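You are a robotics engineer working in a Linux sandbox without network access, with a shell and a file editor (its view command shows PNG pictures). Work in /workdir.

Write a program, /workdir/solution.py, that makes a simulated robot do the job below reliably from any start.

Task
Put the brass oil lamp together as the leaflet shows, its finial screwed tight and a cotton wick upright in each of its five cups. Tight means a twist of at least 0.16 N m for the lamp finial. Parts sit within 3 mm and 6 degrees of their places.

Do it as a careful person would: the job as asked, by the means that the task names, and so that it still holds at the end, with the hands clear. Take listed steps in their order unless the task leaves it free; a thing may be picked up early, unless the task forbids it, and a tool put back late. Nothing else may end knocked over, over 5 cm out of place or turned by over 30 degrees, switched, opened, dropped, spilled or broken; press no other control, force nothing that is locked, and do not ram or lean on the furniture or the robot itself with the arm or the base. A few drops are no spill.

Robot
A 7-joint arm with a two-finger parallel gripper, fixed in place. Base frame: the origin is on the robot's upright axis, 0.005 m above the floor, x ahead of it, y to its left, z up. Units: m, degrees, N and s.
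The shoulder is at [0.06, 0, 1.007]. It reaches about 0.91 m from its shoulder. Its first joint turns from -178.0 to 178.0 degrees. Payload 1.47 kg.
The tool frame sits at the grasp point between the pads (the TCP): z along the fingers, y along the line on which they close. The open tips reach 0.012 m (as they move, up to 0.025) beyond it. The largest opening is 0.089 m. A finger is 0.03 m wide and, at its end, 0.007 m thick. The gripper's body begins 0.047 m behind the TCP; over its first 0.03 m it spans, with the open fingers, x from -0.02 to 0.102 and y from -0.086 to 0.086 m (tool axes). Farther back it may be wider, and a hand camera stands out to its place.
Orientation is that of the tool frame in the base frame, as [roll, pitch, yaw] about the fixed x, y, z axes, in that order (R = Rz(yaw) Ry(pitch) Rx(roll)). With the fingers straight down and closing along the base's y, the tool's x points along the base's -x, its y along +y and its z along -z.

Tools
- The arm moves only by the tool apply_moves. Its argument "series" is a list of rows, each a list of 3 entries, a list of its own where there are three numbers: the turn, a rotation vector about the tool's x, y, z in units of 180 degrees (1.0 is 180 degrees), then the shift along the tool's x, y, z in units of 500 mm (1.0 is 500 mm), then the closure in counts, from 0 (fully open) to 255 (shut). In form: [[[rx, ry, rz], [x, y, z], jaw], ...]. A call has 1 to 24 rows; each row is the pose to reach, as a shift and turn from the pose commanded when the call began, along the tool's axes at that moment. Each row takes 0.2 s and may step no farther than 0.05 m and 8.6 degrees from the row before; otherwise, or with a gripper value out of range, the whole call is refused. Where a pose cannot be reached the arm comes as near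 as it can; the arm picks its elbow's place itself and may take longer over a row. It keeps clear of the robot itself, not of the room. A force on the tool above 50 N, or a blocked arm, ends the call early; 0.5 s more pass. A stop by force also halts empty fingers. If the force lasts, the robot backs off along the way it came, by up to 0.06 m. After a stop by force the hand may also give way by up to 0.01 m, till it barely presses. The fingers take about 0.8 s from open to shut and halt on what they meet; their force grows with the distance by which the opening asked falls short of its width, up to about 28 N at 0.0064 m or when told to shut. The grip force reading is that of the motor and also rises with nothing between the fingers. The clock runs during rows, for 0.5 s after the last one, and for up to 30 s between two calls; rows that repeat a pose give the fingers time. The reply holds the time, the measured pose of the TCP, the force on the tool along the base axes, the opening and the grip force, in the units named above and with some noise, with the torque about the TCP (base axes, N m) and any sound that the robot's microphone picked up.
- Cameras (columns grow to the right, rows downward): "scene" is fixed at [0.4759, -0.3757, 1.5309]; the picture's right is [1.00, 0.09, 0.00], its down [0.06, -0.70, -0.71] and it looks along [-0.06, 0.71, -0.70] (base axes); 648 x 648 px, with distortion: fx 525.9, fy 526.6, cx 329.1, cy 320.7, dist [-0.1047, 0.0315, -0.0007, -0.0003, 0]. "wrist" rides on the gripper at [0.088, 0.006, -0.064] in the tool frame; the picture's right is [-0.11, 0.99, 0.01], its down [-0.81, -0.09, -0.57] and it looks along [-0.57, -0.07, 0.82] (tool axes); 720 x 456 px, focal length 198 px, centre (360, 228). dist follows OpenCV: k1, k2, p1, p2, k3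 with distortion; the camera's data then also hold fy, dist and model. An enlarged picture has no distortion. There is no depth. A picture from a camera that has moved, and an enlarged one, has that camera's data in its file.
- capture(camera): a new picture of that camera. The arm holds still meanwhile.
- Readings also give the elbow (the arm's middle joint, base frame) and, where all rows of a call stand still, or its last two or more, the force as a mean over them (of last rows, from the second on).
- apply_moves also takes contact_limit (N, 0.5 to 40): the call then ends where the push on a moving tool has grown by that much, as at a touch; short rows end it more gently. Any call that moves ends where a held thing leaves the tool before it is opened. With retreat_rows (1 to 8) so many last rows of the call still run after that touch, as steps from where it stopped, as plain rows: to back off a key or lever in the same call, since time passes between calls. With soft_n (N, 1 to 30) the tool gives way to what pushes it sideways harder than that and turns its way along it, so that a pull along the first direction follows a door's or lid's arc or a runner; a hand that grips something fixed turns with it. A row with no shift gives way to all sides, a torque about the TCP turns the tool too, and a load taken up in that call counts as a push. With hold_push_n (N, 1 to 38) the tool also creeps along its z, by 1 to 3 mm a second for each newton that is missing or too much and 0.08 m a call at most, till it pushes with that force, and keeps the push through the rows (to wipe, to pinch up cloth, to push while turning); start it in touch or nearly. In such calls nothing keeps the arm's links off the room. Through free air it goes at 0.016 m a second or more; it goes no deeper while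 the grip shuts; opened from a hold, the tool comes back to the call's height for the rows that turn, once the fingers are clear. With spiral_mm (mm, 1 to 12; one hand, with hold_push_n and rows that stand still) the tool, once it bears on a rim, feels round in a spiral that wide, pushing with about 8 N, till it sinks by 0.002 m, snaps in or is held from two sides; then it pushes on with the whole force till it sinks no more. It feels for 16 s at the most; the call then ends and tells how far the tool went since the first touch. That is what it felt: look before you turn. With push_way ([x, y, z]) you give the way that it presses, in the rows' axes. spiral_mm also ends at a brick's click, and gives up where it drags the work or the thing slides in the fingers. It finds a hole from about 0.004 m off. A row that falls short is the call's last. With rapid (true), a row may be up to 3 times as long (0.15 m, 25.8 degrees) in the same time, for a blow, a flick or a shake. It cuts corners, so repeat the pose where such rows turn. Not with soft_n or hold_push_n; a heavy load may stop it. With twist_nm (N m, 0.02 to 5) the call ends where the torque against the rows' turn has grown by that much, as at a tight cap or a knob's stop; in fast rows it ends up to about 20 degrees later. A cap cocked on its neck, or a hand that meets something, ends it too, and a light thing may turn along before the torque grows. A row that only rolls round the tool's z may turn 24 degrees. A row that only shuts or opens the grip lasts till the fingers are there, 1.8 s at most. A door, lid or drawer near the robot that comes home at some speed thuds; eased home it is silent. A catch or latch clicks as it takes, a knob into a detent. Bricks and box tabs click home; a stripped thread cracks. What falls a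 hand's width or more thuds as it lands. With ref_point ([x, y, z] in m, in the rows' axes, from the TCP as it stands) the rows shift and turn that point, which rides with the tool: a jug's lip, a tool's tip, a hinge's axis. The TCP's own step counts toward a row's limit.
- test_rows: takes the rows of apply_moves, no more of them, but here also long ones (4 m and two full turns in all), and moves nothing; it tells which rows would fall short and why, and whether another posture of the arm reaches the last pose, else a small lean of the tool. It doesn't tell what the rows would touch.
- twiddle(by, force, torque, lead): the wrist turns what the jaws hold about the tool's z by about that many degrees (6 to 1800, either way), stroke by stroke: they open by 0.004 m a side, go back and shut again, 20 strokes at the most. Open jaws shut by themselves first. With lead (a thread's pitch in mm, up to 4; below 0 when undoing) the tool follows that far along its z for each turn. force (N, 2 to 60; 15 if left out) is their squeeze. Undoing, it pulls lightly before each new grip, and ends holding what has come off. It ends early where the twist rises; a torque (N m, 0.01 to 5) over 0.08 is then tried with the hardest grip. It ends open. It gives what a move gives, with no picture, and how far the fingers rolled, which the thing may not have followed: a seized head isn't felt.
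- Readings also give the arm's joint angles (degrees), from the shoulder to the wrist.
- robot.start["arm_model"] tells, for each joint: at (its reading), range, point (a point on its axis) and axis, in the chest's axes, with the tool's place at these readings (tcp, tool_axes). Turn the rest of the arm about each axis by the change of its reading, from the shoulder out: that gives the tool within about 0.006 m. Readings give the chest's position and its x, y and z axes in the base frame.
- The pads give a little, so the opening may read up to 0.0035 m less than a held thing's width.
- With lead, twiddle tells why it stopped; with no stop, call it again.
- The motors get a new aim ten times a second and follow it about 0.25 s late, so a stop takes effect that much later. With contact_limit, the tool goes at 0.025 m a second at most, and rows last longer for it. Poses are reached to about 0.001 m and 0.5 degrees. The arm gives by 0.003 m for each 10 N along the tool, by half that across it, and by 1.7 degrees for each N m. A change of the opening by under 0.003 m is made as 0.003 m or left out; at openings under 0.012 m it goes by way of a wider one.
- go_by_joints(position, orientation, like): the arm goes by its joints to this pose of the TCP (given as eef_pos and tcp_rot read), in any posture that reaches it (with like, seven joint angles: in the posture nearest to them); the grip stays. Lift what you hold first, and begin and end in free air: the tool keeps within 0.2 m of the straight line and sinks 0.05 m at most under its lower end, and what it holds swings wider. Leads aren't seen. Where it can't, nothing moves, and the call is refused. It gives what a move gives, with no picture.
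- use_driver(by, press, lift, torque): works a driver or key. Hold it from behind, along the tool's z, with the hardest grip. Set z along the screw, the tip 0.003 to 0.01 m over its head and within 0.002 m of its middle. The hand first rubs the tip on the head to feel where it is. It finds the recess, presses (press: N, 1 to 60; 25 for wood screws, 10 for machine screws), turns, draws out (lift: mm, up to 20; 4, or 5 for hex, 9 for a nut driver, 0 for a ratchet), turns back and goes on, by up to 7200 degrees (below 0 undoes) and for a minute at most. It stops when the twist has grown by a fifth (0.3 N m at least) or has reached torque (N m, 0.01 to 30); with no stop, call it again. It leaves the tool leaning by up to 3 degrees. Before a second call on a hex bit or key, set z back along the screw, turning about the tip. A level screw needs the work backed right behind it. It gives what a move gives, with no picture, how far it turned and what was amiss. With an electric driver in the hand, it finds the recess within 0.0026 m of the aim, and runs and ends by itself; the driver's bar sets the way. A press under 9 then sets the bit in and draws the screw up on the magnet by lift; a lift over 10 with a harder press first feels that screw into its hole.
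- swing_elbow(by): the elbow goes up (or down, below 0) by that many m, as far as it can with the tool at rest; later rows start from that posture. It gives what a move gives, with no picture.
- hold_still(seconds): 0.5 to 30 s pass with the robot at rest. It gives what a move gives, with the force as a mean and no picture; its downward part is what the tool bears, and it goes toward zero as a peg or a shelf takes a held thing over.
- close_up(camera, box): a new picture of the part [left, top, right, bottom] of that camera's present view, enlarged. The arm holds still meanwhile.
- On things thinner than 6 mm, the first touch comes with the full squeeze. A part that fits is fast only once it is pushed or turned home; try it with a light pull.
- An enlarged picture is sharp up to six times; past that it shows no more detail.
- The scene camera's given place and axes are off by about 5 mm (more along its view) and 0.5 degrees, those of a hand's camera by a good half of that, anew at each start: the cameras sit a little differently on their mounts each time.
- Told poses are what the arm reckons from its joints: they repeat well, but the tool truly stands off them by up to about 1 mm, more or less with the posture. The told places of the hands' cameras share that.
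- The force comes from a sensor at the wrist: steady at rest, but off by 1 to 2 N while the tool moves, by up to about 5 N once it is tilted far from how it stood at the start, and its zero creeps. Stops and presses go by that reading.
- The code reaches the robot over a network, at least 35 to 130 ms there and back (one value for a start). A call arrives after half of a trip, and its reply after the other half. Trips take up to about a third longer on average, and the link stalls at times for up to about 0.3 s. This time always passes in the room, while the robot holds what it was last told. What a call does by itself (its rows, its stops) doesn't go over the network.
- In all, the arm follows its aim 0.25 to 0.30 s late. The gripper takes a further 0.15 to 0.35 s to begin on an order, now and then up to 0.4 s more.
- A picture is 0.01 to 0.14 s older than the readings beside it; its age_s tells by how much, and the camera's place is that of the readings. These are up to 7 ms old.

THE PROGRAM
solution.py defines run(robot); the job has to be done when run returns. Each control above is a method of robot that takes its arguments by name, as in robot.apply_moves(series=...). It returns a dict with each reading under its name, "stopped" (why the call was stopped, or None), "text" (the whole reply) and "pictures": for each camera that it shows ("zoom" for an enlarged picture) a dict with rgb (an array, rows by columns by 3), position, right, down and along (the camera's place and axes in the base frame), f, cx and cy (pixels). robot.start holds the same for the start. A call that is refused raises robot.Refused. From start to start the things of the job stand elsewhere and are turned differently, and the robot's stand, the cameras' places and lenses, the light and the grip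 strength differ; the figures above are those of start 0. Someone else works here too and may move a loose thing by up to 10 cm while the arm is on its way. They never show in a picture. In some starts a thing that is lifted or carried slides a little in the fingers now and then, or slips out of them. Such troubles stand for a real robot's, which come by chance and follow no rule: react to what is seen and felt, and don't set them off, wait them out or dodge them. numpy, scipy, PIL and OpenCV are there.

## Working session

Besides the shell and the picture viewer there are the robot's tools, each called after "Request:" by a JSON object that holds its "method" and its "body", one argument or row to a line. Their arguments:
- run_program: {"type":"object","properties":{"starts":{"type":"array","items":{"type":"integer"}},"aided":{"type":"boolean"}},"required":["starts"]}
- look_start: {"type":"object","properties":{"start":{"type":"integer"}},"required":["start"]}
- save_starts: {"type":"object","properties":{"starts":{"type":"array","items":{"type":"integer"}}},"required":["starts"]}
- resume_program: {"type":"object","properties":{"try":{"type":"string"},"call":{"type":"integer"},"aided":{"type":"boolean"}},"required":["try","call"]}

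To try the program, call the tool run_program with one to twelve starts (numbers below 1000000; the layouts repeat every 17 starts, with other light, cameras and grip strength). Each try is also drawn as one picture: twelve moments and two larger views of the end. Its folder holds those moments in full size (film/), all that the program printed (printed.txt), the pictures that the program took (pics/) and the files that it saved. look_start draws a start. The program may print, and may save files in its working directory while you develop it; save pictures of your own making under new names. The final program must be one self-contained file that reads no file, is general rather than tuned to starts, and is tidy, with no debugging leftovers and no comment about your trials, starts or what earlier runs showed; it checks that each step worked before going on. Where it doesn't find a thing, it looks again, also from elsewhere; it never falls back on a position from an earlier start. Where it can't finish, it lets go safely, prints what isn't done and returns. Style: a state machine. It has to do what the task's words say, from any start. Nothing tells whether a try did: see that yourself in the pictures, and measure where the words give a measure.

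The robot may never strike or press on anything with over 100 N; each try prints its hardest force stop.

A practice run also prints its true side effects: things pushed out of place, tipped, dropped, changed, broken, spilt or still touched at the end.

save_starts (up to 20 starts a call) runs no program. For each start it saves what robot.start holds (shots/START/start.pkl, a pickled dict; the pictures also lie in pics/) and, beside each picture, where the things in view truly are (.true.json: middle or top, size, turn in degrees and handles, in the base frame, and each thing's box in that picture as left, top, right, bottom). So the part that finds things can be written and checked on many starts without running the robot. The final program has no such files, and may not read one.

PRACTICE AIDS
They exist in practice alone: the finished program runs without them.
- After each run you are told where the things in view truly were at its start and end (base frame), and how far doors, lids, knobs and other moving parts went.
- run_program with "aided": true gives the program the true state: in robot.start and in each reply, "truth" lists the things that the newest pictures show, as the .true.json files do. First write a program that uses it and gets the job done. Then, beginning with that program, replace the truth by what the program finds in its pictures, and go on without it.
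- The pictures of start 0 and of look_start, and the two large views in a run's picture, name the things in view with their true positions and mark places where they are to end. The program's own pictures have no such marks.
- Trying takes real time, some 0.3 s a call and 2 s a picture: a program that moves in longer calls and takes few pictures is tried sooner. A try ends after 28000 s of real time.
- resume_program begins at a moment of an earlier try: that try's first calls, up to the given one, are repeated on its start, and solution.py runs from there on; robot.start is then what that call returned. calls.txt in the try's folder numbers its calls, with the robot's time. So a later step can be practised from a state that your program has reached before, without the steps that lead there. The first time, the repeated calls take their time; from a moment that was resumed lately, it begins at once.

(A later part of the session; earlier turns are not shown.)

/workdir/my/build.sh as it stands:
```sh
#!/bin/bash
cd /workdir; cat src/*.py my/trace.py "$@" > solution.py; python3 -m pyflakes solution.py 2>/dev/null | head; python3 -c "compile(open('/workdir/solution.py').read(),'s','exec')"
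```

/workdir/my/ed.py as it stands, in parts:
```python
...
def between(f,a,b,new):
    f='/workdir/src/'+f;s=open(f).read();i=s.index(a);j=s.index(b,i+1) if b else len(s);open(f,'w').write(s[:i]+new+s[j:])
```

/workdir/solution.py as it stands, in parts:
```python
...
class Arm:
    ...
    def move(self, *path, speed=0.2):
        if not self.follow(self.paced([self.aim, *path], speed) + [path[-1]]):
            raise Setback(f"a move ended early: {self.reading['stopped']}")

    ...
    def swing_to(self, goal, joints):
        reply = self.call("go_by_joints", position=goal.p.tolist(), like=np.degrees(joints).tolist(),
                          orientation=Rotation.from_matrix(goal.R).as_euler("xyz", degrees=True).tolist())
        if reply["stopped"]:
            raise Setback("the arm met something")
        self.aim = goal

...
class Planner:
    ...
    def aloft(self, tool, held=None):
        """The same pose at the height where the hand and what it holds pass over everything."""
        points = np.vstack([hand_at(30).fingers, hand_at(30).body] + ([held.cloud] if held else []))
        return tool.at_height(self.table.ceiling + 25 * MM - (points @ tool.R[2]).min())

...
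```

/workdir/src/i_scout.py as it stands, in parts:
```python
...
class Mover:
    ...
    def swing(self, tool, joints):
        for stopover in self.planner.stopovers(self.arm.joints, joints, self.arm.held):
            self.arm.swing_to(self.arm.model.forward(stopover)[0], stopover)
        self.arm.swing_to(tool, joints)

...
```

```bash
cd /workdir && cat src/f_plan.py src/g_table.py
```

```text
# ---------------------------------------------------------------- choosing grips

class Terrain:
    """Heights of the given point clouds round a place, as seen along the way by which the hand comes
    and goes. So where the hand clears these heights, its whole way is clear."""
    CELL = 1.5 * MM
    MARGINS = np.array([3, 6, 9, 15, 24, 39, 60]) * MM

    def __init__(self, clouds, centre, floor, way=UP, from_above=None, radius=0.42):
        self.centre, self.way, self.side = centre, way, int(2 * radius / self.CELL)
        self.from_above = from_above       # where a slanted way turns upward, this terrain takes over
        heights = np.full((self.side, self.side), floor, np.float32)
        for cloud in clouds:
            cloud = cloud[abs(self._offsets(cloud)).max(1) < radius - self.MARGINS[-1] - 3 * self.CELL]
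            np.maximum.at(heights.ravel(), self._cells(cloud), cloud[:, 2].astype(np.float32))
        self.levels = []
        for growth in np.diff(self.MARGINS, prepend=0):
            heights = cv2.dilate(heights, disc(2 * round(growth / self.CELL) + 1))
            self.levels.append(heights.ravel())

    def _offsets(self, points):
        offsets = points - self.centre
        return offsets[..., :2] - offsets[..., 2:] * self.way[:2]

    def _cells(self, points):
        cells = np.clip(self._offsets(points) / self.CELL + self.side / 2, 0, self.side - 1).astype(np.int32)
        return cells[..., 0] * self.side + cells[..., 1]

    def room(self, points, gap):
        """For each set of points, the widest sideways margin within which they stay gap above everything."""
        cells, z = self._cells(points), (points[..., 2] - gap).astype(np.float32)
        room = np.zeros(points.shape[:-2])
        for margin, heights in zip(self.MARGINS, self.levels):
            clear = (heights[cells] <= z).all(-1)
            if not clear.any():
                break
            room = np.where(clear, margin, room)
        return room


@dataclass(frozen=True, eq=False)
class Grip:
    held: Thing                # the thing in the tool frame
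    width: float
    cost: float
    play: float = 17 * MM      # how much wider than that the fingers open
    doubt: float = 3 * MM      # how much wider than that the thing may turn out

    @property
    def wide(self):
        return self.width + self.play

    @property
    def loose(self):
        return self.width + min(self.play, 10 * MM)

    def tool(self, thing, roll):
        return thing.pose @ Pose(np.zeros(3), turn(UP * roll)) @ self.held.pose.inverse()


@dataclass(frozen=True, eq=False)
class Site:
    """Where the hand takes or leaves a thing, its way up from there, and the arm's posture high above."""
    thing: Thing
    tool: Pose
    way: np.ndarray
    joints: np.ndarray
    cost: float


@dataclass(frozen=True, eq=False)
class Errand:
    thing: Thing
    grip: Grip
    take: Site
    leave: Site

    @property
    def cost(self):
        return self.grip.cost + self.take.cost + self.leave.cost


@lru_cache(None)
def hand_at(millimetres):
    return Hand(millimetres * MM)


def side_grips(thing, goal, sill):
    """Sound ways to hold a thing with its axis between the pads. The pads stay above what it lies on,
    and at the goal they stay more than sill above its lowest point."""
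    heights, radii = thing.shape.silhouette * thing.scale
    x, depth = (v.ravel() * MM for v in np.meshgrid(np.arange(-14, 15, 2), np.arange(-1, 20, 0.5)))
    for band, lean in itertools.product(thing.shape.bands, np.arange(-170, 181, 10) * DEG):
        low, high, width = np.array(band) * MM * thing.scale
        R = tool_axes(0, lean).T
        pad, half = Hand(width).boxes[0]
        places = np.column_stack([x, 0 * x, fingertip(width) - depth]) - R[:, 2] * (low + high) / 2
        spare = np.inf
        for tilt, least in ((thing.tilt, 0), (goal.tilt, sill)):
            slant = min((np.angle(np.exp(1j * (lean + side * tilt))) for side in (1, -1)), key=lambda a: abs(a - 0.3))
            up = tool_axes(0, slant)[2]
            lowest = places @ up + (thing.shape.cloud @ R.T @ up).min() * thing.scale
            pad_end = min((fingertip(width) - back) * up[2] for back in (0, 18 * MM)) - half[0] * abs(up[0])
            spare = np.minimum(spare, pad_end - lowest - least if -65 < slant / DEG < 105 else 0)
        if spare.max() < 2 * MM:
            continue

        def inset(points):
            return (half[::2] - abs(points[:, ::2] + (places - pad.p)[:, None, ::2])).min(-1)

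        bulge = np.flatnonzero(radii > width / 2 + 0.4 * MM)[::2]
        chords = np.sqrt(radii[bulge] ** 2 - width ** 2 / 4) * np.linspace(-1, 1, 15)[:, None]
        wider = (chords[..., None] * R[:, 0] + np.outer(heights[bulge], R[:, 2])).reshape(-1, 3)
        straight = heights[(heights >= low) & (heights <= high) & (radii > width / 2 - 0.4 * MM)]
        insets = inset(np.outer(straight, R[:, 2]))
        span = np.where(insets > 0.5 * MM, straight, 0).max(1) - np.where(insets > 0.5 * MM, straight, 1).min(1)
        sound = (inset(wider) < -0.8 * MM).all(1) & (insets.max(1) > 3 * MM) & (span > 3 * MM) & (spare > 2 * MM)
        cost = (4 / np.clip(insets.max(1) / MM, 1, 11) + 6 / np.clip(span / MM, 1, 12) + 0.3 * (lean / 1.6) ** 2
                + abs(x) * 5 + 0.3 / np.clip(spare / MM, 1, 6))
        choices = [sound & (spare > least * MM) for least in (2, 5, 8)] + [sound & (x * np.sign(lean) < -9 * MM)]
        for k in {np.where(choice, cost, np.inf).argmin() for choice in choices if choice.any()}:
            yield Grip(thing.at(Pose(places[k], R)), width, cost[k])


def end_grips(thing):
    """Ways to hold a thing by its two ends."""
    face = thing.shape.silhouette[1, [0, -1]].min() * thing.scale
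    for side, x, depth in itertools.product((1, -1), np.array([-9, 0, 9]) * MM, np.array([-2, 1, 4, 8]) * MM):
        if depth + 0.6 * face > 4 * MM:
            R = turn([side * 90 * DEG, 0, 0])
            place = np.array([x, 0, fingertip(thing.height) - depth]) - R[:, 2] * thing.height / 2
            yield Grip(thing.at(Pose(place, R)), thing.height, 1.5 + abs(x) * 20 + 15 * MM / (depth + face))


def tray_grips(wick, foot):
    """Ways to take a wick by its ball, however it lies, with the pads' corners closing along the foot's tray."""
    low, high, width = np.array(WICK.bands[0]) * MM * wick.scale
    ball = wick.pose.out(UP * (low + high) / 2)
    out = unit((ball - foot.pose.p) * LEVEL)
    for side, lean, aside in itertools.product((1, -1), np.arange(25, 60, 10) * DEG, np.arange(-4, 4) * MM):
        R = tool_axes(np.arctan2(side * out[1], side * out[0]), -side * lean)
        corner = Pose(ball + aside * out, R).at_height(foot.pose.p[2] + TRAY_FLOOR * foot.scale + 1.2 * MM)
        tool = corner.shifted(-R @ [side * PAD_HALF_WIDTH, 0, fingertip(width)])
        x, _, z = corner.into(ball)
        inset = min(-side * x, -z)
        if inset > MM:
            yield Grip(wick.at(tool.inverse() @ wick.pose), width, 1 + 8 * MM / inset, doubt=wick.height - width)


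def grips_for(thing, goal, sill, foot):
    grips = list(side_grips(thing, goal, sill))
    if min(np.sin(thing.tilt), np.sin(goal.tilt)) > 0.8:
        grips += end_grips(thing)
    if thing.shape is WICK and np.sin(goal.tilt) > 0.8 and norm(thing.middle - foot.pose.p) < foot.radius:
        grips += tray_grips(thing, foot)
    grips += [replace(grip, play=6 * MM, cost=grip.cost + 1.2) for grip in grips]
    return sorted(grips, key=lambda grip: grip.cost)


class Planner:
    """Finds a grip with which the hand can take a thing and leave it at a goal without touching anything else."""
    ROLLS = np.arange(0, 360, 6) * DEG
    PORCH = 0.07               # height over a site at which the hand stops on its way

    def __init__(self, model, table):
        self.model, self.table = model, table
        self.shunned = []          # poses of the tool at which something went wrong

    def misgivings(self, tools):
        """How often something went wrong at, over or under each pose."""
        return np.array([sum(norm((bad.p - tool.p) * LEVEL) < 0.03 and abs(bad.R - tool.R).max() < 0.4
                             for bad in self.shunned) for tool in tools])

    def aloft(self, tool, held=None):
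        """The same pose at the height where the hand and what it holds pass over everything."""
        points = np.vstack([hand_at(30).fingers, hand_at(30).body] + ([held.cloud] if held else []))
        return tool.at_height(self.table.ceiling + 25 * MM - (points @ tool.R[2]).min())

    def ascent(self, tool, way, held):
        """The two poses by which the hand goes aloft: along that way, then straight up, as far as the arm's
        length allows."""
        height = self.aloft(tool, held).p[2]
        porch = tool.shifted(way * min(self.PORCH, height - tool.p[2]))
        return self.model.drawn_in(porch), self.model.drawn_in(porch.at_height(height))

    def site(self, grip, thing, terrain, opening, coming_from):
        """The best way for the hand, opened that far, to be at thing with this grip; None if there is none."""
        tools = [grip.tool(thing, roll) for roll in self.ROLLS]
        return self.best_site(thing, tools, terrain, (grip.width, opening), coming_from)

    def best_site(self, thing, tools, terrain, openings, coming_from):
        tools, costs = np.array(tools), np.zeros(len(tools))
        shut, hand = (hand_at(round(opening / MM)) for opening in openings)
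        for points, gap, least in ((shut.fingers, MM, 3 * MM), (hand.body, 5 * MM, 6 * MM), (hand.fingers, MM, 3 * MM)):
            room = terrain.room(np.array([tool.out(points) for tool in tools]), gap)
            tools, costs = tools[room >= least], (costs + (least + 2 * MM) / (room + 4 * MM))[room >= least]
            if not len(tools):
                return None
        way, terrain = terrain.way, terrain.from_above or terrain
        porches, tops = zip(*(self.ascent(tool, way, thing.at(tool.inverse() @ thing.pose)) for tool in tools))
        joints, strain, links = self.model.postures(tools)
        for poses in [tools] + [[low.shifted(share * (top.p - low.p)) for low, top in zip(porches, tops)]
                                for share in (0, 0.25, 0.5, 0.75, 1)]:
            lower = joints
            joints, more, links = self.model.postures(poses, lower)
            usable = (abs(joints - lower).max(1) < 35 * DEG) & (terrain.room(links, 55 * MM) >= 60 * MM)
            for k, (pose, tool) in enumerate(zip(poses, tools)):
                if usable[k] and norm((pose.p - tool.p) * LEVEL) > MM:
                    points = np.vstack([pose.out(hand.fingers), pose.out(hand.body), thing.cloud + pose.p - tool.p])
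                    usable[k] = terrain.room(points, 10 * MM) >= 15 * MM
            strain = np.where(usable, np.maximum(strain, more), np.inf)
        costs += strain + self.misgivings(tools) + 0.12 * norm((joints - coming_from)[:, 4:])
        best = costs.argmin()
        return Site(thing, tools[best], way, joints[best], costs[best]) if costs[best] < np.inf else None

    def route(self, start, start_joints, goal, goal_joints, held):
        """Rows of a sweep round the shoulder, aloft, that ends in the given posture; None if there is none."""
        share = np.linspace(0, 1, 25)
        bearings, reaches = (np.interp(share, (0, 1), measure(np.array([start.p, goal.p])))
                             for measure in (self.model.bearing, self.model.reach))
        near = start_joints + share[:, None] * (goal_joints - start_joints)
        least = np.angle(complex(*goal.R[:2, 1]) * complex(*start.R[:2, 1]).conjugate())
        best, lowest = None, np.inf
        for spin, detour in itertools.product((least, least - np.copysign(2 * np.pi, least)),
                                              (0, -0.06, 0.06, -0.12, 0.12, -0.2, 0.2, -0.28)):
            unspun = Pose(goal.p, turn(-UP * spin) @ goal.R)
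            poses = []
            for s, bearing, reach in zip(share, bearings, reaches + detour * np.sin(np.pi * share)):
                between = start.toward(unspun, s)
                pose = Pose(self.model.shoulder + reach * heading(bearing), turn(UP * spin * s) @ between.R)
                poses.append(pose.at_height(max(between.p[2], self.aloft(pose, held).p[2])))
            joints, strain, _ = self.model.postures(poses[1:-1], near[1:-1])
            jump = abs(np.diff([start_joints, *joints, goal_joints], axis=0)[:, 3:]).max()
            cost = strain.mean() + 3 * abs(detour) + 0.2 * abs(spin) + jump
            if jump < 40 * DEG and cost < lowest:
                best, lowest = [start, *poses[1:-1], goal], cost
        return best

    def stopovers(self, start, goal, held, depth=3):
        """Postures between two others such that swinging from one to the next keeps the hand aloft."""
        middle = (start + goal) / 2
        before, pose, after = (self.model.forward(joints)[0] for joints in (start, middle, goal))
        sag = self.aloft(pose, held).p[2] - pose.p[2]
        if depth == 0 or (sag < 8 * MM and norm(pose.p - (before.p + after.p) / 2) < 0.12
                          and abs(goal - start)[4:6].max() < 90 * DEG):
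            return []
        middle[5] = np.copysign(max(abs(middle[5]), 25 * DEG), middle[5])     # a straight wrist is singular
        pose = self.model.forward(middle)[0]
        while self.aloft(pose, held).p[2] + 0.01 * depth > pose.p[2] and middle[1] > -60 * DEG:
            middle[1] -= DEG
            pose = self.model.forward(middle)[0]
        return self.stopovers(start, middle, held, depth - 1) + [middle] + self.stopovers(middle, goal, held, depth - 1)

    def plan(self, thing, goals, joints, sill=0.0):
        """The cheapest errand that brings a thing to one of the goals, or None."""
        here = self.table.terrain(thing.middle, without=thing)
        ends = [(goal, self.table.terrain(goal.middle, without=thing)) for goal in goals]
        starts = [thing, thing.flipped()] if thing.shape.reversible else [thing]
        best = None
        for grip in grips_for(thing, goals[0], sill, self.table.foot):
            if best and grip.cost + 1 > best.cost:
                break
            take = cheapest(self.site(grip, start, here, grip.wide, joints) for start in starts)
            if take and not (best and grip.cost + take.cost > best.cost):
                leave = cheapest(self.site(grip, goal, there, grip.loose, take.joints) for goal, there in ends)
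                best = cheapest([best, leave and Errand(thing, grip, take, leave)])
        return best

    def stroke(self, thing, joints):
        """How the shut fingertips, set on a lying thing's crest, can roll it toward open ground:
        their site and their shift, or None."""
        crest = thing.cloud[thing.cloud[:, 2] > thing.cloud[:, 2].max() - 0.5 * MM].mean(0)
        terrain = self.table.terrain(thing.middle, without=thing)
        for roll in self.table.ways_out(thing):
            tools, shift = [], 1.6 * roll                  # the crest runs ahead of the middle
            start = crest + unit(roll) * (PAD_HALF_WIDTH - 3 * MM) - shift / 2
            for way, lean in itertools.product((roll, -roll), np.arange(-49, 50, 7) * DEG):
                R = tool_axes(np.arctan2(way[1], way[0]), 0) @ turn([lean, 0, 0])
                tools.append(Pose(start - R @ [0, 7 * MM * np.sign(lean), fingertip(0)], R))
            tools = [tool for tool in tools if self.best_site(thing, [tool.shifted(shift)], terrain, (0, 0), joints)]
            site = tools and self.best_site(thing, tools, terrain, (0, 0), joints)
            if site:
                return site, shift
        return None


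def first(options):
    return next(filter(None, options), None)


def cheapest(options):
    return min(filter(None, options), key=lambda option: option.cost, default=None)


# ---------------------------------------------------------------- what is known of the table

def overlap(a, b):
    """Whether two things would take up the same space."""
    if norm(a.middle - b.middle) > a.extent + b.extent:
        return False
    small, large = sorted((a, b), key=lambda thing: thing.extent)
    points = large.pose.into(small.cloud + 0.3 * (small.middle - small.cloud)) / large.scale
    return np.mean(norm(points[:, :2]) < np.interp(points[:, 2], *large.shape.silhouette, 0, 0)) > 0.1


class Table:
    def __init__(self, foot, shoulder):
        self.foot, self.boards, self.leaflet, self.shoulder = foot, [], None, shoulder
        self.loose = []            # things that lie about
        self.phantoms = []         # things that a closer look did not confirm
        self.mounted = []          # things on the lamp, in the foot's frame
        self.column = Lathe([(0, -100), (65, -100), (65, 60), (0, 60)], shoulder / MM).cloud(4 * MM)

    @property
    def z(self):
        return self.foot.pose.p[2]

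    @property
    def scale(self):
        return self.foot.scale

    @property
    def lamp(self):
        return [self.foot] + [thing.at(self.foot.pose @ thing.pose) for thing in self.mounted]

    @property
    def stack(self):
        """The foot and the brass parts on it, from the bottom up."""
        return [thing for thing in self.lamp if thing.shape is not WICK]

    @property
    def seat(self):
        """Where the next brass part belongs."""
        return Pose(self.foot.pose.p + UP * (SEAT_HEIGHT * self.scale + sum(thing.height for thing in self.stack[1:])))

    @property
    def whole_lamp(self):
        """The stack as one thing."""
        lathes = [lathe.placed(self.foot.pose.into(thing.pose.out(lathe.offset * self.scale)) / self.scale)
                  for thing in self.stack for lathe in thing.shape.lathes]
        return replace(self.foot, shape=Shape("lamp", lathes))

    @property
    def cups(self):
        """The floors of the mounted dish's cups."""
        return [floor for thing in self.stack if thing.shape is DISH
                for floor in thing.pose.out((CUP_PLACES + UP * CUP_FLOOR) * self.scale)]

    def mount(self, thing):
        self.mounted.append(thing.at(self.foot.pose.inverse() @ thing.pose))

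    def clouds(self, without=None):
        clouds = [item.cloud for item in self.boards + self.lamp + self.loose if item is not without]
        return clouds + [self.leaflet.cloud + 1.5 * MM * self.leaflet.pose.R[:, 2]]

    @property
    def ceiling(self):
        leaflet = self.leaflet.corners[:, 2].max() if self.leaflet else self.z + 0.29
        return max(leaflet, self.foot.top[2] + (FINIAL.height * self.scale if self.cups else 0))

    def terrain(self, centre, without=None):
        """The ground round a place. The way up from it is vertical, but leads outward from under the dish."""
        terrain, offset = Terrain(self.clouds(without) + [self.column], centre, self.z), centre - self.foot.pose.p
        if not self.cups or norm(offset) > self.foot.radius:
            return terrain
        return Terrain([thing.cloud for thing in self.lamp + self.loose if thing is not without],
                       centre, self.z, UP + 0.8 * unit(offset * LEVEL), terrain)

    def could_hold(self, thing):
        """Whether a thing can be there: not afloat, not in the leaflet's stand and not in another thing."""
        forward = unit(self.leaflet.pose.R[:, 2] * [1, 1, 0])
        offset = thing.middle - self.leaflet.points([0, -1])
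        in_stand = abs(offset @ self.leaflet.pose.R[:, 0]) < self.leaflet.half[0] + 6 * MM and offset @ forward < 6 * MM
        return (not in_stand and -7 * MM < thing.cloud[:, 2].min() - self.z < 20 * MM
                and not any(overlap(thing, other) for other in self.loose)
                and not any(other.shape is thing.shape and norm(other.middle - thing.middle) < 5 * MM
                            for other in self.phantoms))

    def free_places(self, thing):
        """On each board, the place for a thing that is most open and easy to reach."""
        others = [other for other in self.loose + [self.foot] if other is not thing]
        for board in self.boards:
            places = board.cloud[board.inset(board.cloud) > thing.extent + 15 * MM]
            room = np.min([norm((places - other.middle)[:, :2]) - other.radius for other in others], 0)
            yield places[(np.minimum(room, 0.13) - 0.3 * abs(norm((places - self.shoulder)[:, :2]) - 0.5)).argmax()]

    def ways_out(self, thing):
        """Shifts by which a lying thing can be rolled to where it has more room, the best first. They keep
        it on its board, and close to the ground between boards and leaflet, which is surely table."""
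        if np.sin(thing.tilt) < 0.7:
            return []
        points, floor = np.vstack(self.clouds(thing)), thing.cloud[:, 2].min() + 6 * MM
        shifts = np.outer([0, 8, -8, 16, -16, 28, -28], MM * unit(np.cross(UP, thing.axis)))
        places = thing.middle + shifts
        room = np.minimum(KDTree(points[points[:, 2] > floor, :2]).query(places[:, :2])[0], thing.radius + 0.03)
        merit = room - 0.15 * norm(places - self.foot.pose.p) - 0.1 * norm(shifts)
        sides = ConvexHull(np.vstack([slab.corners for slab in self.boards + [self.leaflet]])[:, :2]).equations
        margins = [25 * MM - (places[:, :2] @ sides[:, :2].T + sides[:, 2]).max(1)]
        margins += [board.inset(places) - thing.radius for board in self.boards_under(thing)]
        sound = np.all([margin >= min(margin[0], 0) for margin in margins], 0) & (merit > merit[0])
        return shifts[sound][np.argsort(-merit[sound])]

    def boards_under(self, thing):
        return [board for board in self.boards
                if board.inset(thing.middle) > -thing.extent and thing.cloud[:, 2].min() > board.middle[2] - 6 * MM]

    def teeters(self, thing):
        """Whether a thing lies so near a board's edge that any jolt may send it rolling off."""
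        heights, radii = thing.shape.silhouette * thing.scale
        balance = thing.pose.out(UP * np.average(heights, weights=radii ** 2))
        return np.sin(thing.tilt) > 0.5 and any(board.inset(balance) < 6 * MM for board in self.boards_under(thing))

    def ground(self, points):
        """The height of the table, a board or the foot's tray under each point."""
        tray = self.z + TRAY_FLOOR * self.scale * (norm((points - self.foot.pose.p)[..., :2]) < 0.85 * self.foot.radius)
        return np.max([tray] + [board.middle[2] * (board.inset(points) > 2 * MM) for board in self.boards], 0)

    def grounded(self, thing):
        """The thing set exactly onto what it rests on, if it was seen nearly so or sunk into it."""
        if np.sin(thing.tilt) < 2.5 * DEG * thing.roughness / Shape.roughness:
            thing = thing.at(thing.pose.turned(swing(thing.axis, UP * thing.axis[2]), thing.middle))
        ground = self.ground(thing.cloud)
        gap = (thing.cloud[:, 2] - ground).min()
        sunk = gap < 0 and self.ground(thing.middle) == ground.max()
        return thing.at(thing.pose.shifted(-UP * gap)) if abs(gap) < 4 * MM or sunk else thing
```

```bash
cd /workdir && cat src/j_skills.py src/k_job.py
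```

```text
# ---------------------------------------------------------------- the hand's work

THREAD_PITCH = 1.25            # mm, that of an M8 rod
TIGHTENING_TWIST = 0.25        # N m


class Fitter:
    """Takes things and puts them where they belong."""

    def __init__(self, mover, table):
        self.mover, self.arm, self.planner, self.table = mover, mover.arm, mover.planner, table

    def close_look(self, thing):
        self.arm.rest()
        return self.arm.photograph(thing.middle, thing.extent + 15 * MM)

    def take(self, errand):
        """Checks from close by that the thing is still there, grips it and lifts it."""
        arm, grip, site = self.arm, errand.grip, errand.take
        porch = self.mover.go_over(site)
        arm.set_opening(grip.wide)
        arm.move(porch)
        view = self.close_look(site.thing)
        standing = np.sin(site.thing.tilt) < DEG
        seen = fit(site.thing, [view], 5 * MM, shift=(0.01, 0.01, MM), tilt=0 if standing else (0.05, 0.05, 0.3),
                   hidden_by=[other for other in self.table.loose if other is not errand.thing], in_sight=0.3)
        TRACE("seen", [site.thing, seen], [view])
        if seen.support < max(FAINT, 0.5 * site.thing.support):
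            self.table.phantoms.append(errand.thing)
            raise Setback(f"the {seen.shape.name} isn't where it was")
        spin = 0 if standing else np.angle(complex(*seen.axis[:2]) / complex(*site.thing.axis[:2])) * np.sin(seen.tilt)
        tool = site.tool.turned(turn(UP * spin), site.thing.middle).shifted(seen.middle - site.thing.middle)
        if not (arm.feel(tool.shifted(site.way * 4 * MM), 4) and arm.feel(tool, 4, 0.008)):
            TRACE("touch", ((arm.pose.p - tool.p) * 1000, arm.reading["contact_force"]))
            if arm.pose.p[2] > tool.p[2] + 2 * MM:
                raise Setback(f"something is in the way of the {seen.shape.name}")
            arm.move(arm.aim.shifted(UP * 0.7 * MM))
        arm.set_opening(0)
        TRACE("shut", (round(1000 * (arm.opening - grip.width), 1), arm.reading["grip_force"], arm.reading["contact_force"]))
        if not -3 * MM < arm.opening - grip.width < grip.doubt:
            self.table.phantoms += [errand.thing] * (arm.opening < 3 * MM)
            arm.set_opening(grip.wide)
            raise Setback(f"the fingers missed the {seen.shape.name}")
        held = seen.at(arm.pose.inverse() @ seen.pose)     # the pads then square it and centre it
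        squared = grip.held.axis if abs(grip.held.axis[1]) > 0.5 else held.axis * [1, 0, 1]
        arm.held = held.at(held.pose.turned(swing(held.axis, squared), held.middle).shifted(held.middle * [0, -1, 0]))
        self.table.loose.remove(errand.thing)
        arm.move(arm.aim.shifted(site.way * 0.05), speed=0.08)

    def measure_held(self, views):
        """Finds how the thing sits in the fingers now; it may have slid, swivelled or, if it is a wick, tipped."""
        held, views = self.arm.held, [view.from_tool() for view in views]
        tips = (0, -12, 12) if held.shape is WICK else (0,)
        leeway = dict(reach=3 * MM, shift=1.5 * MM, tilt=np.radians([1 + max(tips), 10, 1 + max(tips)]))
        seen = fit(held, views, **leeway)
        TRACE("held", [held, seen], views)
        if seen.support < 0.75 * held.support:
            turns = [turn([0, swivel * DEG, 0]) @ turn(tip * DEG * np.cross(held.axis, [0, 1, 0]))
                     for swivel in range(-30, 31, 15) for tip in tips]
            poses = [held.pose.turned(R, UP * 0.02).shifted(-slide * MM * self.arm.pose.R[2])
                     for R in turns for slide in range(0, 13, 4)]
            moved = likeliest(fit(held.at(pose), views, **leeway) for pose in poses)
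            TRACE("held", [held, moved], views)
            seen = moved if moved.support > 1.15 * seen.support else seen
        if seen.support > FAINT:
            self.arm.held = seen

    def vantages(self, above, target):
        """Two poses, one on each side of above, from which the camera sees the most of the lamp round target."""
        arm, cloud = self.arm, self.table.whole_lamp.cloud
        cloud = cloud[np.argsort(norm(cloud - target))[:150]]
        side = unit(above.R[:, 1] * LEVEL)
        for sign in (1, -1):
            tools = [above.shifted(sign * aside * side + back * np.cross(UP, side))
                     for aside in (0.04, 0.07, 0.1) for back in np.arange(-0.09, 0.1, 0.03)]
            shown = [replace(arm.lens, pose=tool @ arm.mount, tool=tool, opening=arm.opening, held=arm.held)
                     .shows(cloud).mean() for tool in tools]
            joints, strain, _ = arm.model.postures(tools, arm.joints)
            away = norm(np.array([tool.p for tool in tools]) - above.p)
            yield tools[np.argmax(shown - 4 * away - 0.05 * strain - 0.2 * abs(joints - arm.joints).max(1))]

    def take_aim(self, site, target):
        """Goes over the lamp and measures it and the held thing in the same pictures. Returns the pose in
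        which the thing stands upright on target."""
        arm, views = self.arm, []
        self.mover.go_over(site)
        above = arm.aim
        for tool in list(self.vantages(above, target)):
            arm.move(tool)
            arm.rest()
            views.append(arm.photograph([*ring(target - UP * 0.015, 0.025), *arm.pose.out(arm.held.cloud[::20])], 0.015))
        lamp = fit(self.table.whole_lamp, views, 3 * MM, tilt=0)
        TRACE("aim", [self.table.foot, lamp], views)
        if lamp.support < FAINT or norm(lamp.pose.p - self.table.foot.pose.p) > 6 * MM:
            raise Setback("the lamp isn't where it was")
        self.measure_held(views)
        arm.move(above)
        return self.aligned(site, target + lamp.pose.p - self.table.foot.pose.p)

    def aligned(self, site, place):
        """The pose near the site's in which the held thing lies as it should there, with its base at place."""
        carried, across = site.tool @ self.arm.held.pose, site.tool.R[:, 1]
        swivel = turn_vector(swing(carried.R[:, 2], site.thing.axis)) @ across
        return site.tool.turned(turn(swivel * across), carried.p).shifted(place - carried.p)

    def lower(self, depth, force, speed, free):
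        """Feels down by that depth and gives way to what rubs from the side; free is the force on the
        tool in free air. Returns how far short it stays."""
        arm = self.arm
        goal = arm.aim.shifted(-UP * depth)
        for _ in range(10):
            before = arm.pose.p[2]
            if arm.feel(goal, force, speed):
                return 0.0
            push = arm.rest() - free
            short = arm.pose.p[2] - goal.p[2]
            TRACE("stop", (round(depth * 1000, 1), round(short * 1000, 1), push))
            if short < 0.35 * min(depth, 0.01) or (norm(push[:2]) < 0.4 and before - arm.pose.p[2] < MM):
                break
            goal = goal.shifted(0.6 * MM * unit(push * LEVEL) * (norm(push[:2]) > 0.4))
            arm.move(goal.at_height(arm.pose.p[2] + 0.5 * MM))
        return short

    def hover(self, tool, height):
        """Stops so high over a pose; returns the force on the tool there."""
        self.arm.move(tool.shifted(self.mover.way * (height + 0.02)))
        self.arm.move(tool.shifted(self.mover.way * height), speed=0.05)
        TRACE("sag", ((self.arm.pose.p - self.arm.aim.p) * 1000, turn_vector(self.arm.aim.R.T @ self.arm.pose.R) / DEG))
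        return self.arm.rest()

    def let_go(self, grip):
        self.arm.held = None
        self.arm.set_opening(grip.loose)
        self.arm.move(self.arm.aim.shifted(self.mover.way * 0.04), speed=0.06)

    def thread(self, errand):
        """Slides the held part down the rod to its seat."""
        tip = self.table.foot.top
        tool = self.take_aim(errand.leave, tip)
        free = self.hover(tool, 4 * MM)
        seat = tool.p[2] - (tip[2] - errand.leave.thing.pose.p[2])
        for level, speed in ((tool.p[2] - 10 * MM, 0.008), (seat + 4 * MM, 0.025), (seat - 3 * MM, 0.006)):
            if self.lower(self.arm.aim.p[2] - level, 5, speed, free) > 7 * MM:
                self.arm.move(self.arm.aim.at_height(tool.p[2] + 0.01), speed=0.03)
                raise Setback(f"the {errand.thing.shape.name} doesn't go down the rod")
        self.let_go(errand.grip)

    def perch(self, errand):
        """Sets the held finial on the rod's tip."""
        tool = self.take_aim(errand.leave, self.table.foot.top)
        self.lower(12 * MM, 4, 0.005, self.hover(tool, 4 * MM))
        TRACE("perch", (tool.p[2] - self.arm.pose.p[2]) * 1000)
        if tool.p[2] - self.arm.pose.p[2] < 1.5 * MM:
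            raise Setback("the finial doesn't go onto the rod")
        self.let_go(errand.grip)

    def plant(self, errand):
        """Stands the held wick in its cup."""
        tool = self.take_aim(errand.leave, errand.leave.thing.pose.p)
        if self.lower(12 * MM, 3, 0.008, self.hover(tool, 12 * MM)) > 3 * MM:
            raise Setback("the wick doesn't go into its cup")
        self.let_go(errand.grip)

    def put_down(self, grip, site):
        """Lays the held thing on the table or a board."""
        self.arm.move(self.mover.go_over(site))
        self.measure_held([self.close_look(self.arm.held.at(self.arm.pose @ self.arm.held.pose))])
        tool = self.aligned(site, site.thing.pose.p)
        self.hover(tool, 0.04)
        if self.arm.feel(tool.shifted(UP * 4 * MM), 4):
            self.arm.feel(tool.shifted(-UP * 2 * MM), 3, 0.006)
        self.let_go(grip)

    def stroke(self, site, shift):
        """Rolls a thing along under the shut fingertips."""
        arm = self.arm
        self.mover.go_over(site)
        arm.set_opening(0)
        self.hover(site.tool, 0.04)
        if not arm.feel(site.tool.shifted(UP * 5 * MM), 4) or arm.feel(site.tool.shifted(-UP * 6 * MM), 3, 0.005):
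            raise Setback(f"the {site.thing.shape.name} isn't where it was")
        TRACE("stroke", ((arm.pose.p - site.tool.p) * 1000, shift * 1000, arm.rest()), [arm.wide_view()])
        arm.move(arm.aim.shifted(-UP * MM))
        TRACE("pressed", arm.rest())
        arm.feel(arm.aim.shifted(shift), 12, 0.015)
        TRACE("stroked", (arm.reading["stopped"], arm.rest()), [arm.wide_view()])
        arm.move(arm.aim.shifted(UP * 0.02), speed=0.02)

    def tighten(self, finial):
        """Screws the finial down from above; returns whether the twist rose to what was asked."""
        arm, views = self.arm, []
        width = 2 * finial.radius

        def over(finial, azimuth):
            return Pose(finial.pose.p + UP * (3 * MM + fingertip(width)),
                        tool_axes(arm.model.bearing(finial.middle) + azimuth, 0))

        sides = np.radians([85, -85])
        side = sides[self.mover.go_to_easiest([over(finial, side) for side in sides], [0, 0.3])]
        arm.set_opening(width + 22 * MM)
        for azimuth in (side, 0):
            arm.move(over(finial, azimuth).shifted(UP * 0.04))
            views.append(self.close_look(finial))
        finial = fit(finial, views, tilt=3 * DEG)
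        TRACE("finial", finial, views)
        if finial.support < FAINT or not arm.feel(over(finial, 0), 5):
            raise Setback("the finial isn't on the rod")
        for _ in range(5):
            reply = arm.call("twiddle", by=1800, force=15, torque=TIGHTENING_TWIST, lead=THREAD_PITCH)
            TRACE("twiddle", (reply["stopped"], reply["text"][:200], arm.pose.p * 1000))
            arm.aim = arm.pose
            if reply["stopped"]:
                break
        arm.set_opening(width + 22 * MM)
        return "torque asked" in (reply["stopped"] or "")


# ---------------------------------------------------------------- the job

MOST_ATTEMPTS = 12             # detours and setbacks for one part
DETOUR_COST = 5                # of putting a part down and taking it anew, in the planner's measure


class Job:
    """The state machine. Each state is a method that returns the next state, or None at the end."""

    def __init__(self, robot):
        self.arm = Arm(robot)
        self.table = Table(Thing(FOOT, Pose(UP * ROUGH_TABLE_HEIGHT), 1.0), self.arm.model.shoulder)
        self.mover = Mover(self.arm, self.table)
        self.planner = self.mover.planner
        self.scout, self.fitter = Scout(self.mover, self.table), Fitter(self.mover, self.table)
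        self.order = list(PARTS)   # as the leaflet has them, once it is read
        self.errand = None
        self.last_seen = None      # where a part was left or lost
        self.deliveries = 0        # of the part in the hand
        self.twist_reached = False
        self.attempts = Counter()

    @property
    def remaining(self):
        return self.order[len(self.table.mounted):]

    @property
    def finial_loose(self):
        below, top = ([None] + self.table.stack)[-2:]
        return top.shape is FINIAL and not (self.twist_reached and top.pose.p[2] < below.top[2] + 2 * MM)

    def run(self):
        state = self.get_bearings
        while state:
            TRACE("STATE", (state.__name__, self.arm.reading["time"]))
            try:
                state = state()
            except (Setback, ValueError, cv2.error) as setback:
                print(f"Setback: {setback}.")
                TRACE("SETBACK", setback)
                state = self.once_more(self.recover)

    def once_more(self, state):
        self.attempts[len(self.remaining)] += 1
        return state if self.attempts[len(self.remaining)] < MOST_ATTEMPTS else self.finish

    def get_bearings(self):
        self.scout.measure_foot()
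        self.order[:len(STEM)] = self.scout.read_leaflet()
        return self.search

    def search(self):
        shape, last_seen, self.last_seen = self.remaining[0], self.last_seen, None
        self.scout.search(shape, last_seen)
        if all(thing.shape is not shape for thing in self.table.loose):
            self.table.phantoms.clear()
            raise Setback(f"the {shape.name} isn't to be seen")
        return self.choose

    def choose(self):
        """Plans how to bring the next part to the lamp, or else to where it is easier to take.
        What is about to fall off a board is first put in a safer place."""
        TRACE("store", self)
        table, self.errand = self.table, None
        if self.finial_loose:
            return self.tighten
        if not self.remaining:
            return self.finish
        things = sorted((thing for thing in table.loose if thing.shape is self.remaining[0]), key=lambda thing: -thing.tilt)
        if not things or self.last_seen is not None:
            return self.search
        rescues = (self.plan(thing, self.goals_aside) for thing in table.loose if table.teeters(thing))
        self.errand = first(rescues) or first(self.errand_for(thing) for thing in things)
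        TRACE("errand", self.errand)
        return self.take if self.errand else self.work_free

    def errand_for(self, thing):
        direct = self.plan(thing, self.goals_on_lamp)
        surcharge = DETOUR_COST * (1 + self.attempts[len(self.remaining)] / 2)
        detour = None if direct and direct.cost < surcharge + 2 else self.plan(thing, self.goals_aside)
        return direct if not detour or (direct and direct.cost < detour.cost + surcharge) else detour

    def plan(self, thing, ends):
        return first(self.planner.plan(thing, goals, self.arm.joints, sill) for goals, sill in ends(thing))

    def goals_on_lamp(self, thing):
        """Where a thing may be let go, the best first, each with the height over its base that the pads must keep."""
        table = self.table
        if thing.shape is WICK:
            empty = [cup for cup in table.cups if all(norm(other.pose.p - cup) > 0.02 for other in table.lamp)]
            for fall in (1.5 * MM, 3.5 * MM, 5 * MM):
                yield ([thing.at(Pose(cup + UP * fall)) for cup in empty],
                       (CUP_RIM - CUP_FLOOR) * table.scale - fall - 0.5 * MM)
        else:
            yield [thing.at(table.seat)], -0.02 if thing.shape is FINIAL else 0.0

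    def goals_aside(self, thing):
        places, lying = list(self.table.free_places(thing)), thing.shape.lying * DEG
        for tilt, fall in ((0, 0), (lying, 0), (lying, 3 * MM)) if places else ():
            yield [thing.resting(place + UP * fall, tilt, self.arm.model.bearing(place) + side * 100 * DEG)
                   for place in places for side in (1, -1)], 0.0

    def work_free(self):
        """Moves a part that can't be gripped away from what is next to it."""
        shape = self.remaining[0]
        stroke = first(self.planner.stroke(thing, self.arm.joints) for thing in self.table.loose if thing.shape is shape)
        if not stroke:
            raise Setback(f"the {shape.name} can't be gripped")
        self.fitter.stroke(*stroke)
        self.last_seen = self.arm.pose.p
        return self.once_more(self.search)

    def take(self):
        self.fitter.take(self.errand)
        self.deliveries = 0
        to_lamp = norm((self.errand.leave.thing.middle - self.table.foot.middle) * LEVEL) < self.table.foot.radius
        return self.deliver if to_lamp else self.set_aside

    def deliver(self):
        self.deliveries += 1
        skills = {WICK: self.fitter.plant, FINIAL: self.fitter.perch}
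        skills.get(self.errand.thing.shape, self.fitter.thread)(self.errand)
        return self.inspect

    def set_aside(self):
        self.fitter.put_down(self.errand.grip, self.errand.leave)
        self.last_seen = self.errand.leave.thing.middle
        return self.once_more(self.inspect)

    def tighten(self):
        self.twist_reached = self.fitter.tighten(self.table.stack[-1])
        return self.once_more(self.inspect)

    def inspect(self):
        self.scout.review_lamp(self.order)
        return self.choose

    def recover(self):
        """Backs off after a setback. A part in the hand gets a second try and then goes back where it was."""
        arm, errand, place = self.arm, self.errand, self.arm.pose.p
        if self.table.leaflet is None:
            return self.get_bearings
        if errand:
            self.planner.shunned.append(min(errand.take.tool, errand.leave.tool, key=lambda tool: norm((tool.p - place)[:2])))
            if arm.held and arm.opening > errand.grip.width / 2:
                if self.deliveries == 1:
                    return self.deliver
                self.errand = replace(errand, leave=errand.take)
                return self.set_aside
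            arm.held, self.errand = None, None
            arm.set_opening(max(arm.opening, errand.grip.loose))
        self.last_seen = place
        return self.inspect

    def finish(self):
        try:
            if self.arm.held:
                self.fitter.put_down(self.errand.grip, self.errand.take)
            self.mover.rise()
            self.mover.relax(self.arm.joints[0])
        except Setback as setback:
            print(f"While withdrawing: {setback}.")
        undone = [f"the {shape.name} isn't in its place" for shape in self.remaining]
        undone += ["the finial isn't tight"] * self.finial_loose
        print("Not done: " + "; ".join(undone) + "." if undone else "The lamp is put together.")


def run(robot):
    Job(robot).run()
```

```bash
cd /workdir && ls runs | tail -30 | tr '\n' ' '; grep -h "refused" runs/02[6-9]*/log.txt runs/03[0-2]*/log.txt | cut -c1-260 | head -30; cat my/res.py; cat my/ed.py
```

```text
027_start0 027_start3 027_start6 027_start7 028_start1 028_start11 028_start13 028_start2 028_start3 028_start4 028_start5 028_start9 030_start4 031_start11 031_start13 031_start3 031_start4 031_start5 031_start6 032_start37 032_start42 032_start44 032_start46 032_start48 032_start49 032_start50 032_start55 033_start42 034_start42 035_start42 [558s]  SETBACK go_by_joints was refused: it found no way there; nothing moved
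[559s]  SETBACK go_by_joints was refused: it found no way there; nothing moved
[559s]  SETBACK go_by_joints was refused: it found no way there; nothing moved
[560s]  SETBACK go_by_joints was refused: it found no way there; nothing moved
[560s]  SETBACK go_by_joints was refused: it found no way there; nothing moved
[561s]  SETBACK go_by_joints was refused: it found no way there; nothing moved
[561s]  SETBACK go_by_joints was refused: it found no way there; nothing moved
[562s]  SETBACK go_by_joints was refused: it found no way there; nothing moved
[778s]  refused (array([ 90.,  15.,   3.,  95.,  35.,  25., -32.]), array([ 88.,   4.,   0., 138.,  85., -73., -40.]))
[32s]  refused (array([ 22.,   9.,   3.,  92., -32., 109., 132.]), array([-20., -54.,  -0., 159.,   3.,  23.,  -4.]))
[37s]  SETBACK go_by_joints was refused: it found no way there; nothing moved
[68s]  refused (array([ 24.,   9.,   0.,  93., -31., 109., 132.]), array([-19., -55.,  -0., 158.,   3.,  24.,  -4.]))
[72s]  SETBACK go_by_joints was refused: it found no way there; nothing moved
[170s]  refused (array([ 24.,   9.,   1.,  93., -32., 109., 132.]), array([-20., -54.,  -0., 159.,   3.,  23.,  -4.]))
[174s]  SETBACK go_by_joints was refused: it found no way there; nothing moved
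[202s]  refused (array([ 24.,   9.,   1.,  93., -32., 109., 132.]), array([-19., -55.,  -0., 158.,   3.,  24.,  -4.]))
[206s]  SETBACK go_by_joints was refused: it found no way there; nothing moved
[233s]  refused (array([ 24.,   9.,   1.,  93., -32., 109., 132.]), array([-20., -54.,  -0., 159.,   3.,  23.,  -4.]))
[237s]  SETBACK go_by_joints was refused: it found no way there; nothing moved
[264s]  refused (array([ 26.,   9.,  -1.,  93., -31., 109., 132.]), array([-18., -55.,  -0., 158.,   3.,  24.,  -4.]))
[268s]  SETBACK go_by_joints was refused: it found no way there; nothing moved
[296s]  refused (array([ 24.,   9.,   1.,  93., -31., 109., 132.]), array([-20., -54.,  -0., 159.,   3.,  23.,  -4.]))
[300s]  SETBACK go_by_joints was refused: it found no way there; nothing moved
[331s]  refused (array([ 23.,   9.,   2.,  93., -32., 109., 133.]), array([-19., -55.,  -0., 158.,   3.,  24.,  -4.]))
[335s]  SETBACK go_by_joints was refused: it found no way there; nothing moved
[363s]  refused (array([ 24.,   9.,   2.,  93., -32., 109., 132.]), array([-20., -55.,  -0., 159.,   3.,  23.,  -4.]))
[367s]  SETBACK go_by_joints was refused: it found no way there; nothing moved
[396s]  refused (array([ 22.,   9.,   3.,  93., -32., 109., 132.]), array([-19., -55.,  -0., 158.,   3.,  24.,  -4.]))
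[400s]  SETBACK go_by_joints was refused: it found no way there; nothing moved
[429s]  refused (array([ 24.,   9.,   2.,  93., -31., 109., 132.]), array([-20., -55.,  -0., 159.,   3.,  23.,  -4.]))
exec(open('/workdir/my/aid.py').read())
SH={x.name:x for x in STEM+(DISH,FINIAL,WICK,FOOT)}
def un(t):
    if isinstance(t,list): return [un(x) for x in t]
    return Thing(SH[t[1]],Pose(t[2],t[3]),t[4],t[5]) if t[0]=='T' else Slab(Pose(t[1],t[2]),*t[3:])
def resumed_job(robot,path):
    arm=resumed_arm(robot);global Arm;A=Arm;Arm=lambda r:arm;J=Job(robot);Arm=A
    d=pickle.load(open('/workdir/runs/'+path,'rb'));arm.mount_error=Pose(*d['err'])
    for k in('foot','loose','mounted','boards','leaflet'): setattr(J.table,k,un(d[k]))
    J.twist_reached=len(J.table.mounted)>7;J.get_bearings=J.choose
    return J
def sub(f,a,b):
    f='/workdir/src/'+f;s=open(f).read();assert s.count(a)==1,(f,s.count(a),a);open(f,'w').write(s.replace(a,b))
def between(f,a,b,new):
    f='/workdir/src/'+f;s=open(f).read();i=s.index(a);j=s.index(b,i+1) if b else len(s);open(f,'w').write(s[:i]+new+s[j:])
```

```bash
cd /workdir && python - <<'E'
exec(open('my/ed.py').read())
between('i_scout.py','    def swing(self, tool, joints):','    def relax','''    def swing(self, tool, joints):
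        """Changes the arm's posture aloft. Where the robot declines to do so with a load, rows lead it there."""
        arm, forward = self.arm, self.arm.model.forward
        stopovers = self.planner.stopovers(arm.joints, joints, arm.held)
        for pose, posture in [(forward(stopover)[0], stopover) for stopover in stopovers] + [(tool, joints)]:
            try:
                arm.swing_to(pose, posture)
            except Refusal:
                if not arm.held:
                    raise
                arm.move(*(forward(between)[0] for between in np.linspace(arm.joints, posture, 12)[1:-1]), pose)

''')
E
cat my/res.py > /tmp/x.py; echo "def run(robot): resumed_job(robot,'032_start42/state11.pkl').run()" >> /tmp/x.py; bash my/build.sh /tmp/x.py; python -c "import ast;ast.parse(open('/workdir/solution.py').read())"
```

```text
(no output)
```

Request:
{"method": "resume_program", "body": {
  "try": "032_start42",
  "call": 770
}}

```text
start 42: the program ran to its end; ended at 1173 s after 169 calls; force stops 0; side effects: none; picture: runs/036_start42/film.png
truly, at the start (base frame, m): lamp foot middle [0.351, 0.243, 0.846], turned 31.0 degrees; lamp bell middle [0.126, 0.325, 0.768], turned -50.0 degrees; wide lamp collar middle [0.171, 0.375, 0.759], turned 36.0 degrees; lamp vase middle [0.296, 0.52, 0.777], turned -141.0 degrees; narrow lamp collar middle [0.113, 0.559, 0.759], turned 108.0 degrees; lamp neck middle [0.219, 0.582, 0.766], turned 6.0 degrees; lamp oil dish middle [0.605, 0.223, 0.769], turned -85.0 degrees; cotton wick middle [0.512, 0.326, 0.753], turned 97.0 degrees; cotton wick middle [0.512, 0.005, 0.765], turned -85.0 degrees; cotton wick middle [0.595, 0.063, 0.765], turned -169.0 degrees; cotton wick middle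 [0.461, 0.019, 0.753], turned 128.0 degrees; cotton wick middle [0.504, 0.042, 0.765], turned -67.0 degrees; lamp finial middle [0.084, 0.501, 0.765], turned -19.0 degrees; oil lamp leaflet middle [0.554, 0.564, 0.87], turned -52.0 degrees; lamp wick board middle [0.576, 0.133, 0.745], turned -39.0 degrees; lamp stem board middle [0.147, 0.486, 0.745], turned -51.0 degrees
truly, at the end (base frame, m): lamp foot middle [0.351, 0.243, 0.846], turned 31.0 degrees; lamp bell middle [0.351, 0.243, 0.783], turned -85.0 degrees; wide lamp collar middle [0.351, 0.243, 0.806], turned 27.0 degrees; lamp vase middle [0.351, 0.243, 0.839], turned -150.0 degrees; narrow lamp collar middle [0.351, 0.244, 0.872], turned 70.0 degrees; lamp neck middle [0.351, 0.243, 0.893], turned -8.0 degrees; lamp oil dish middle [0.353, 0.248, 0.924], turned -24.0 degrees; cotton wick middle [0.312, 0.277, 0.934], turned 99.0 degrees; cotton wick middle [0.373, 0.292, 0.934], turned -19.0 degrees; cotton wick middle [0.306, 0.216, 0.934], turned -143.0 degrees; cotton wick middle [0.363, 0.19, 0.934], turned -51.0 degrees; cotton wick middle [0.404, 0.237, 0.934], turned 4.0 degrees; lamp finial middle [0.351, 0.243, 0.965], turned 134.0 degrees; lamp stem board middle [0.147, 0.486, 0.745], turned -51.0 degrees; oil lamp leaflet middle [0.554, 0.564, 0.87], turned -52.0 degrees
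The lamp is put together.
```

```bash
cd /workdir && bash my/build.sh && cp -r src src_037 && df -h /workdir | tail -1 && du -sh runs
```

```text
/dev/vda        252G  7.7G   74G  10% /
5.9G	runs
```

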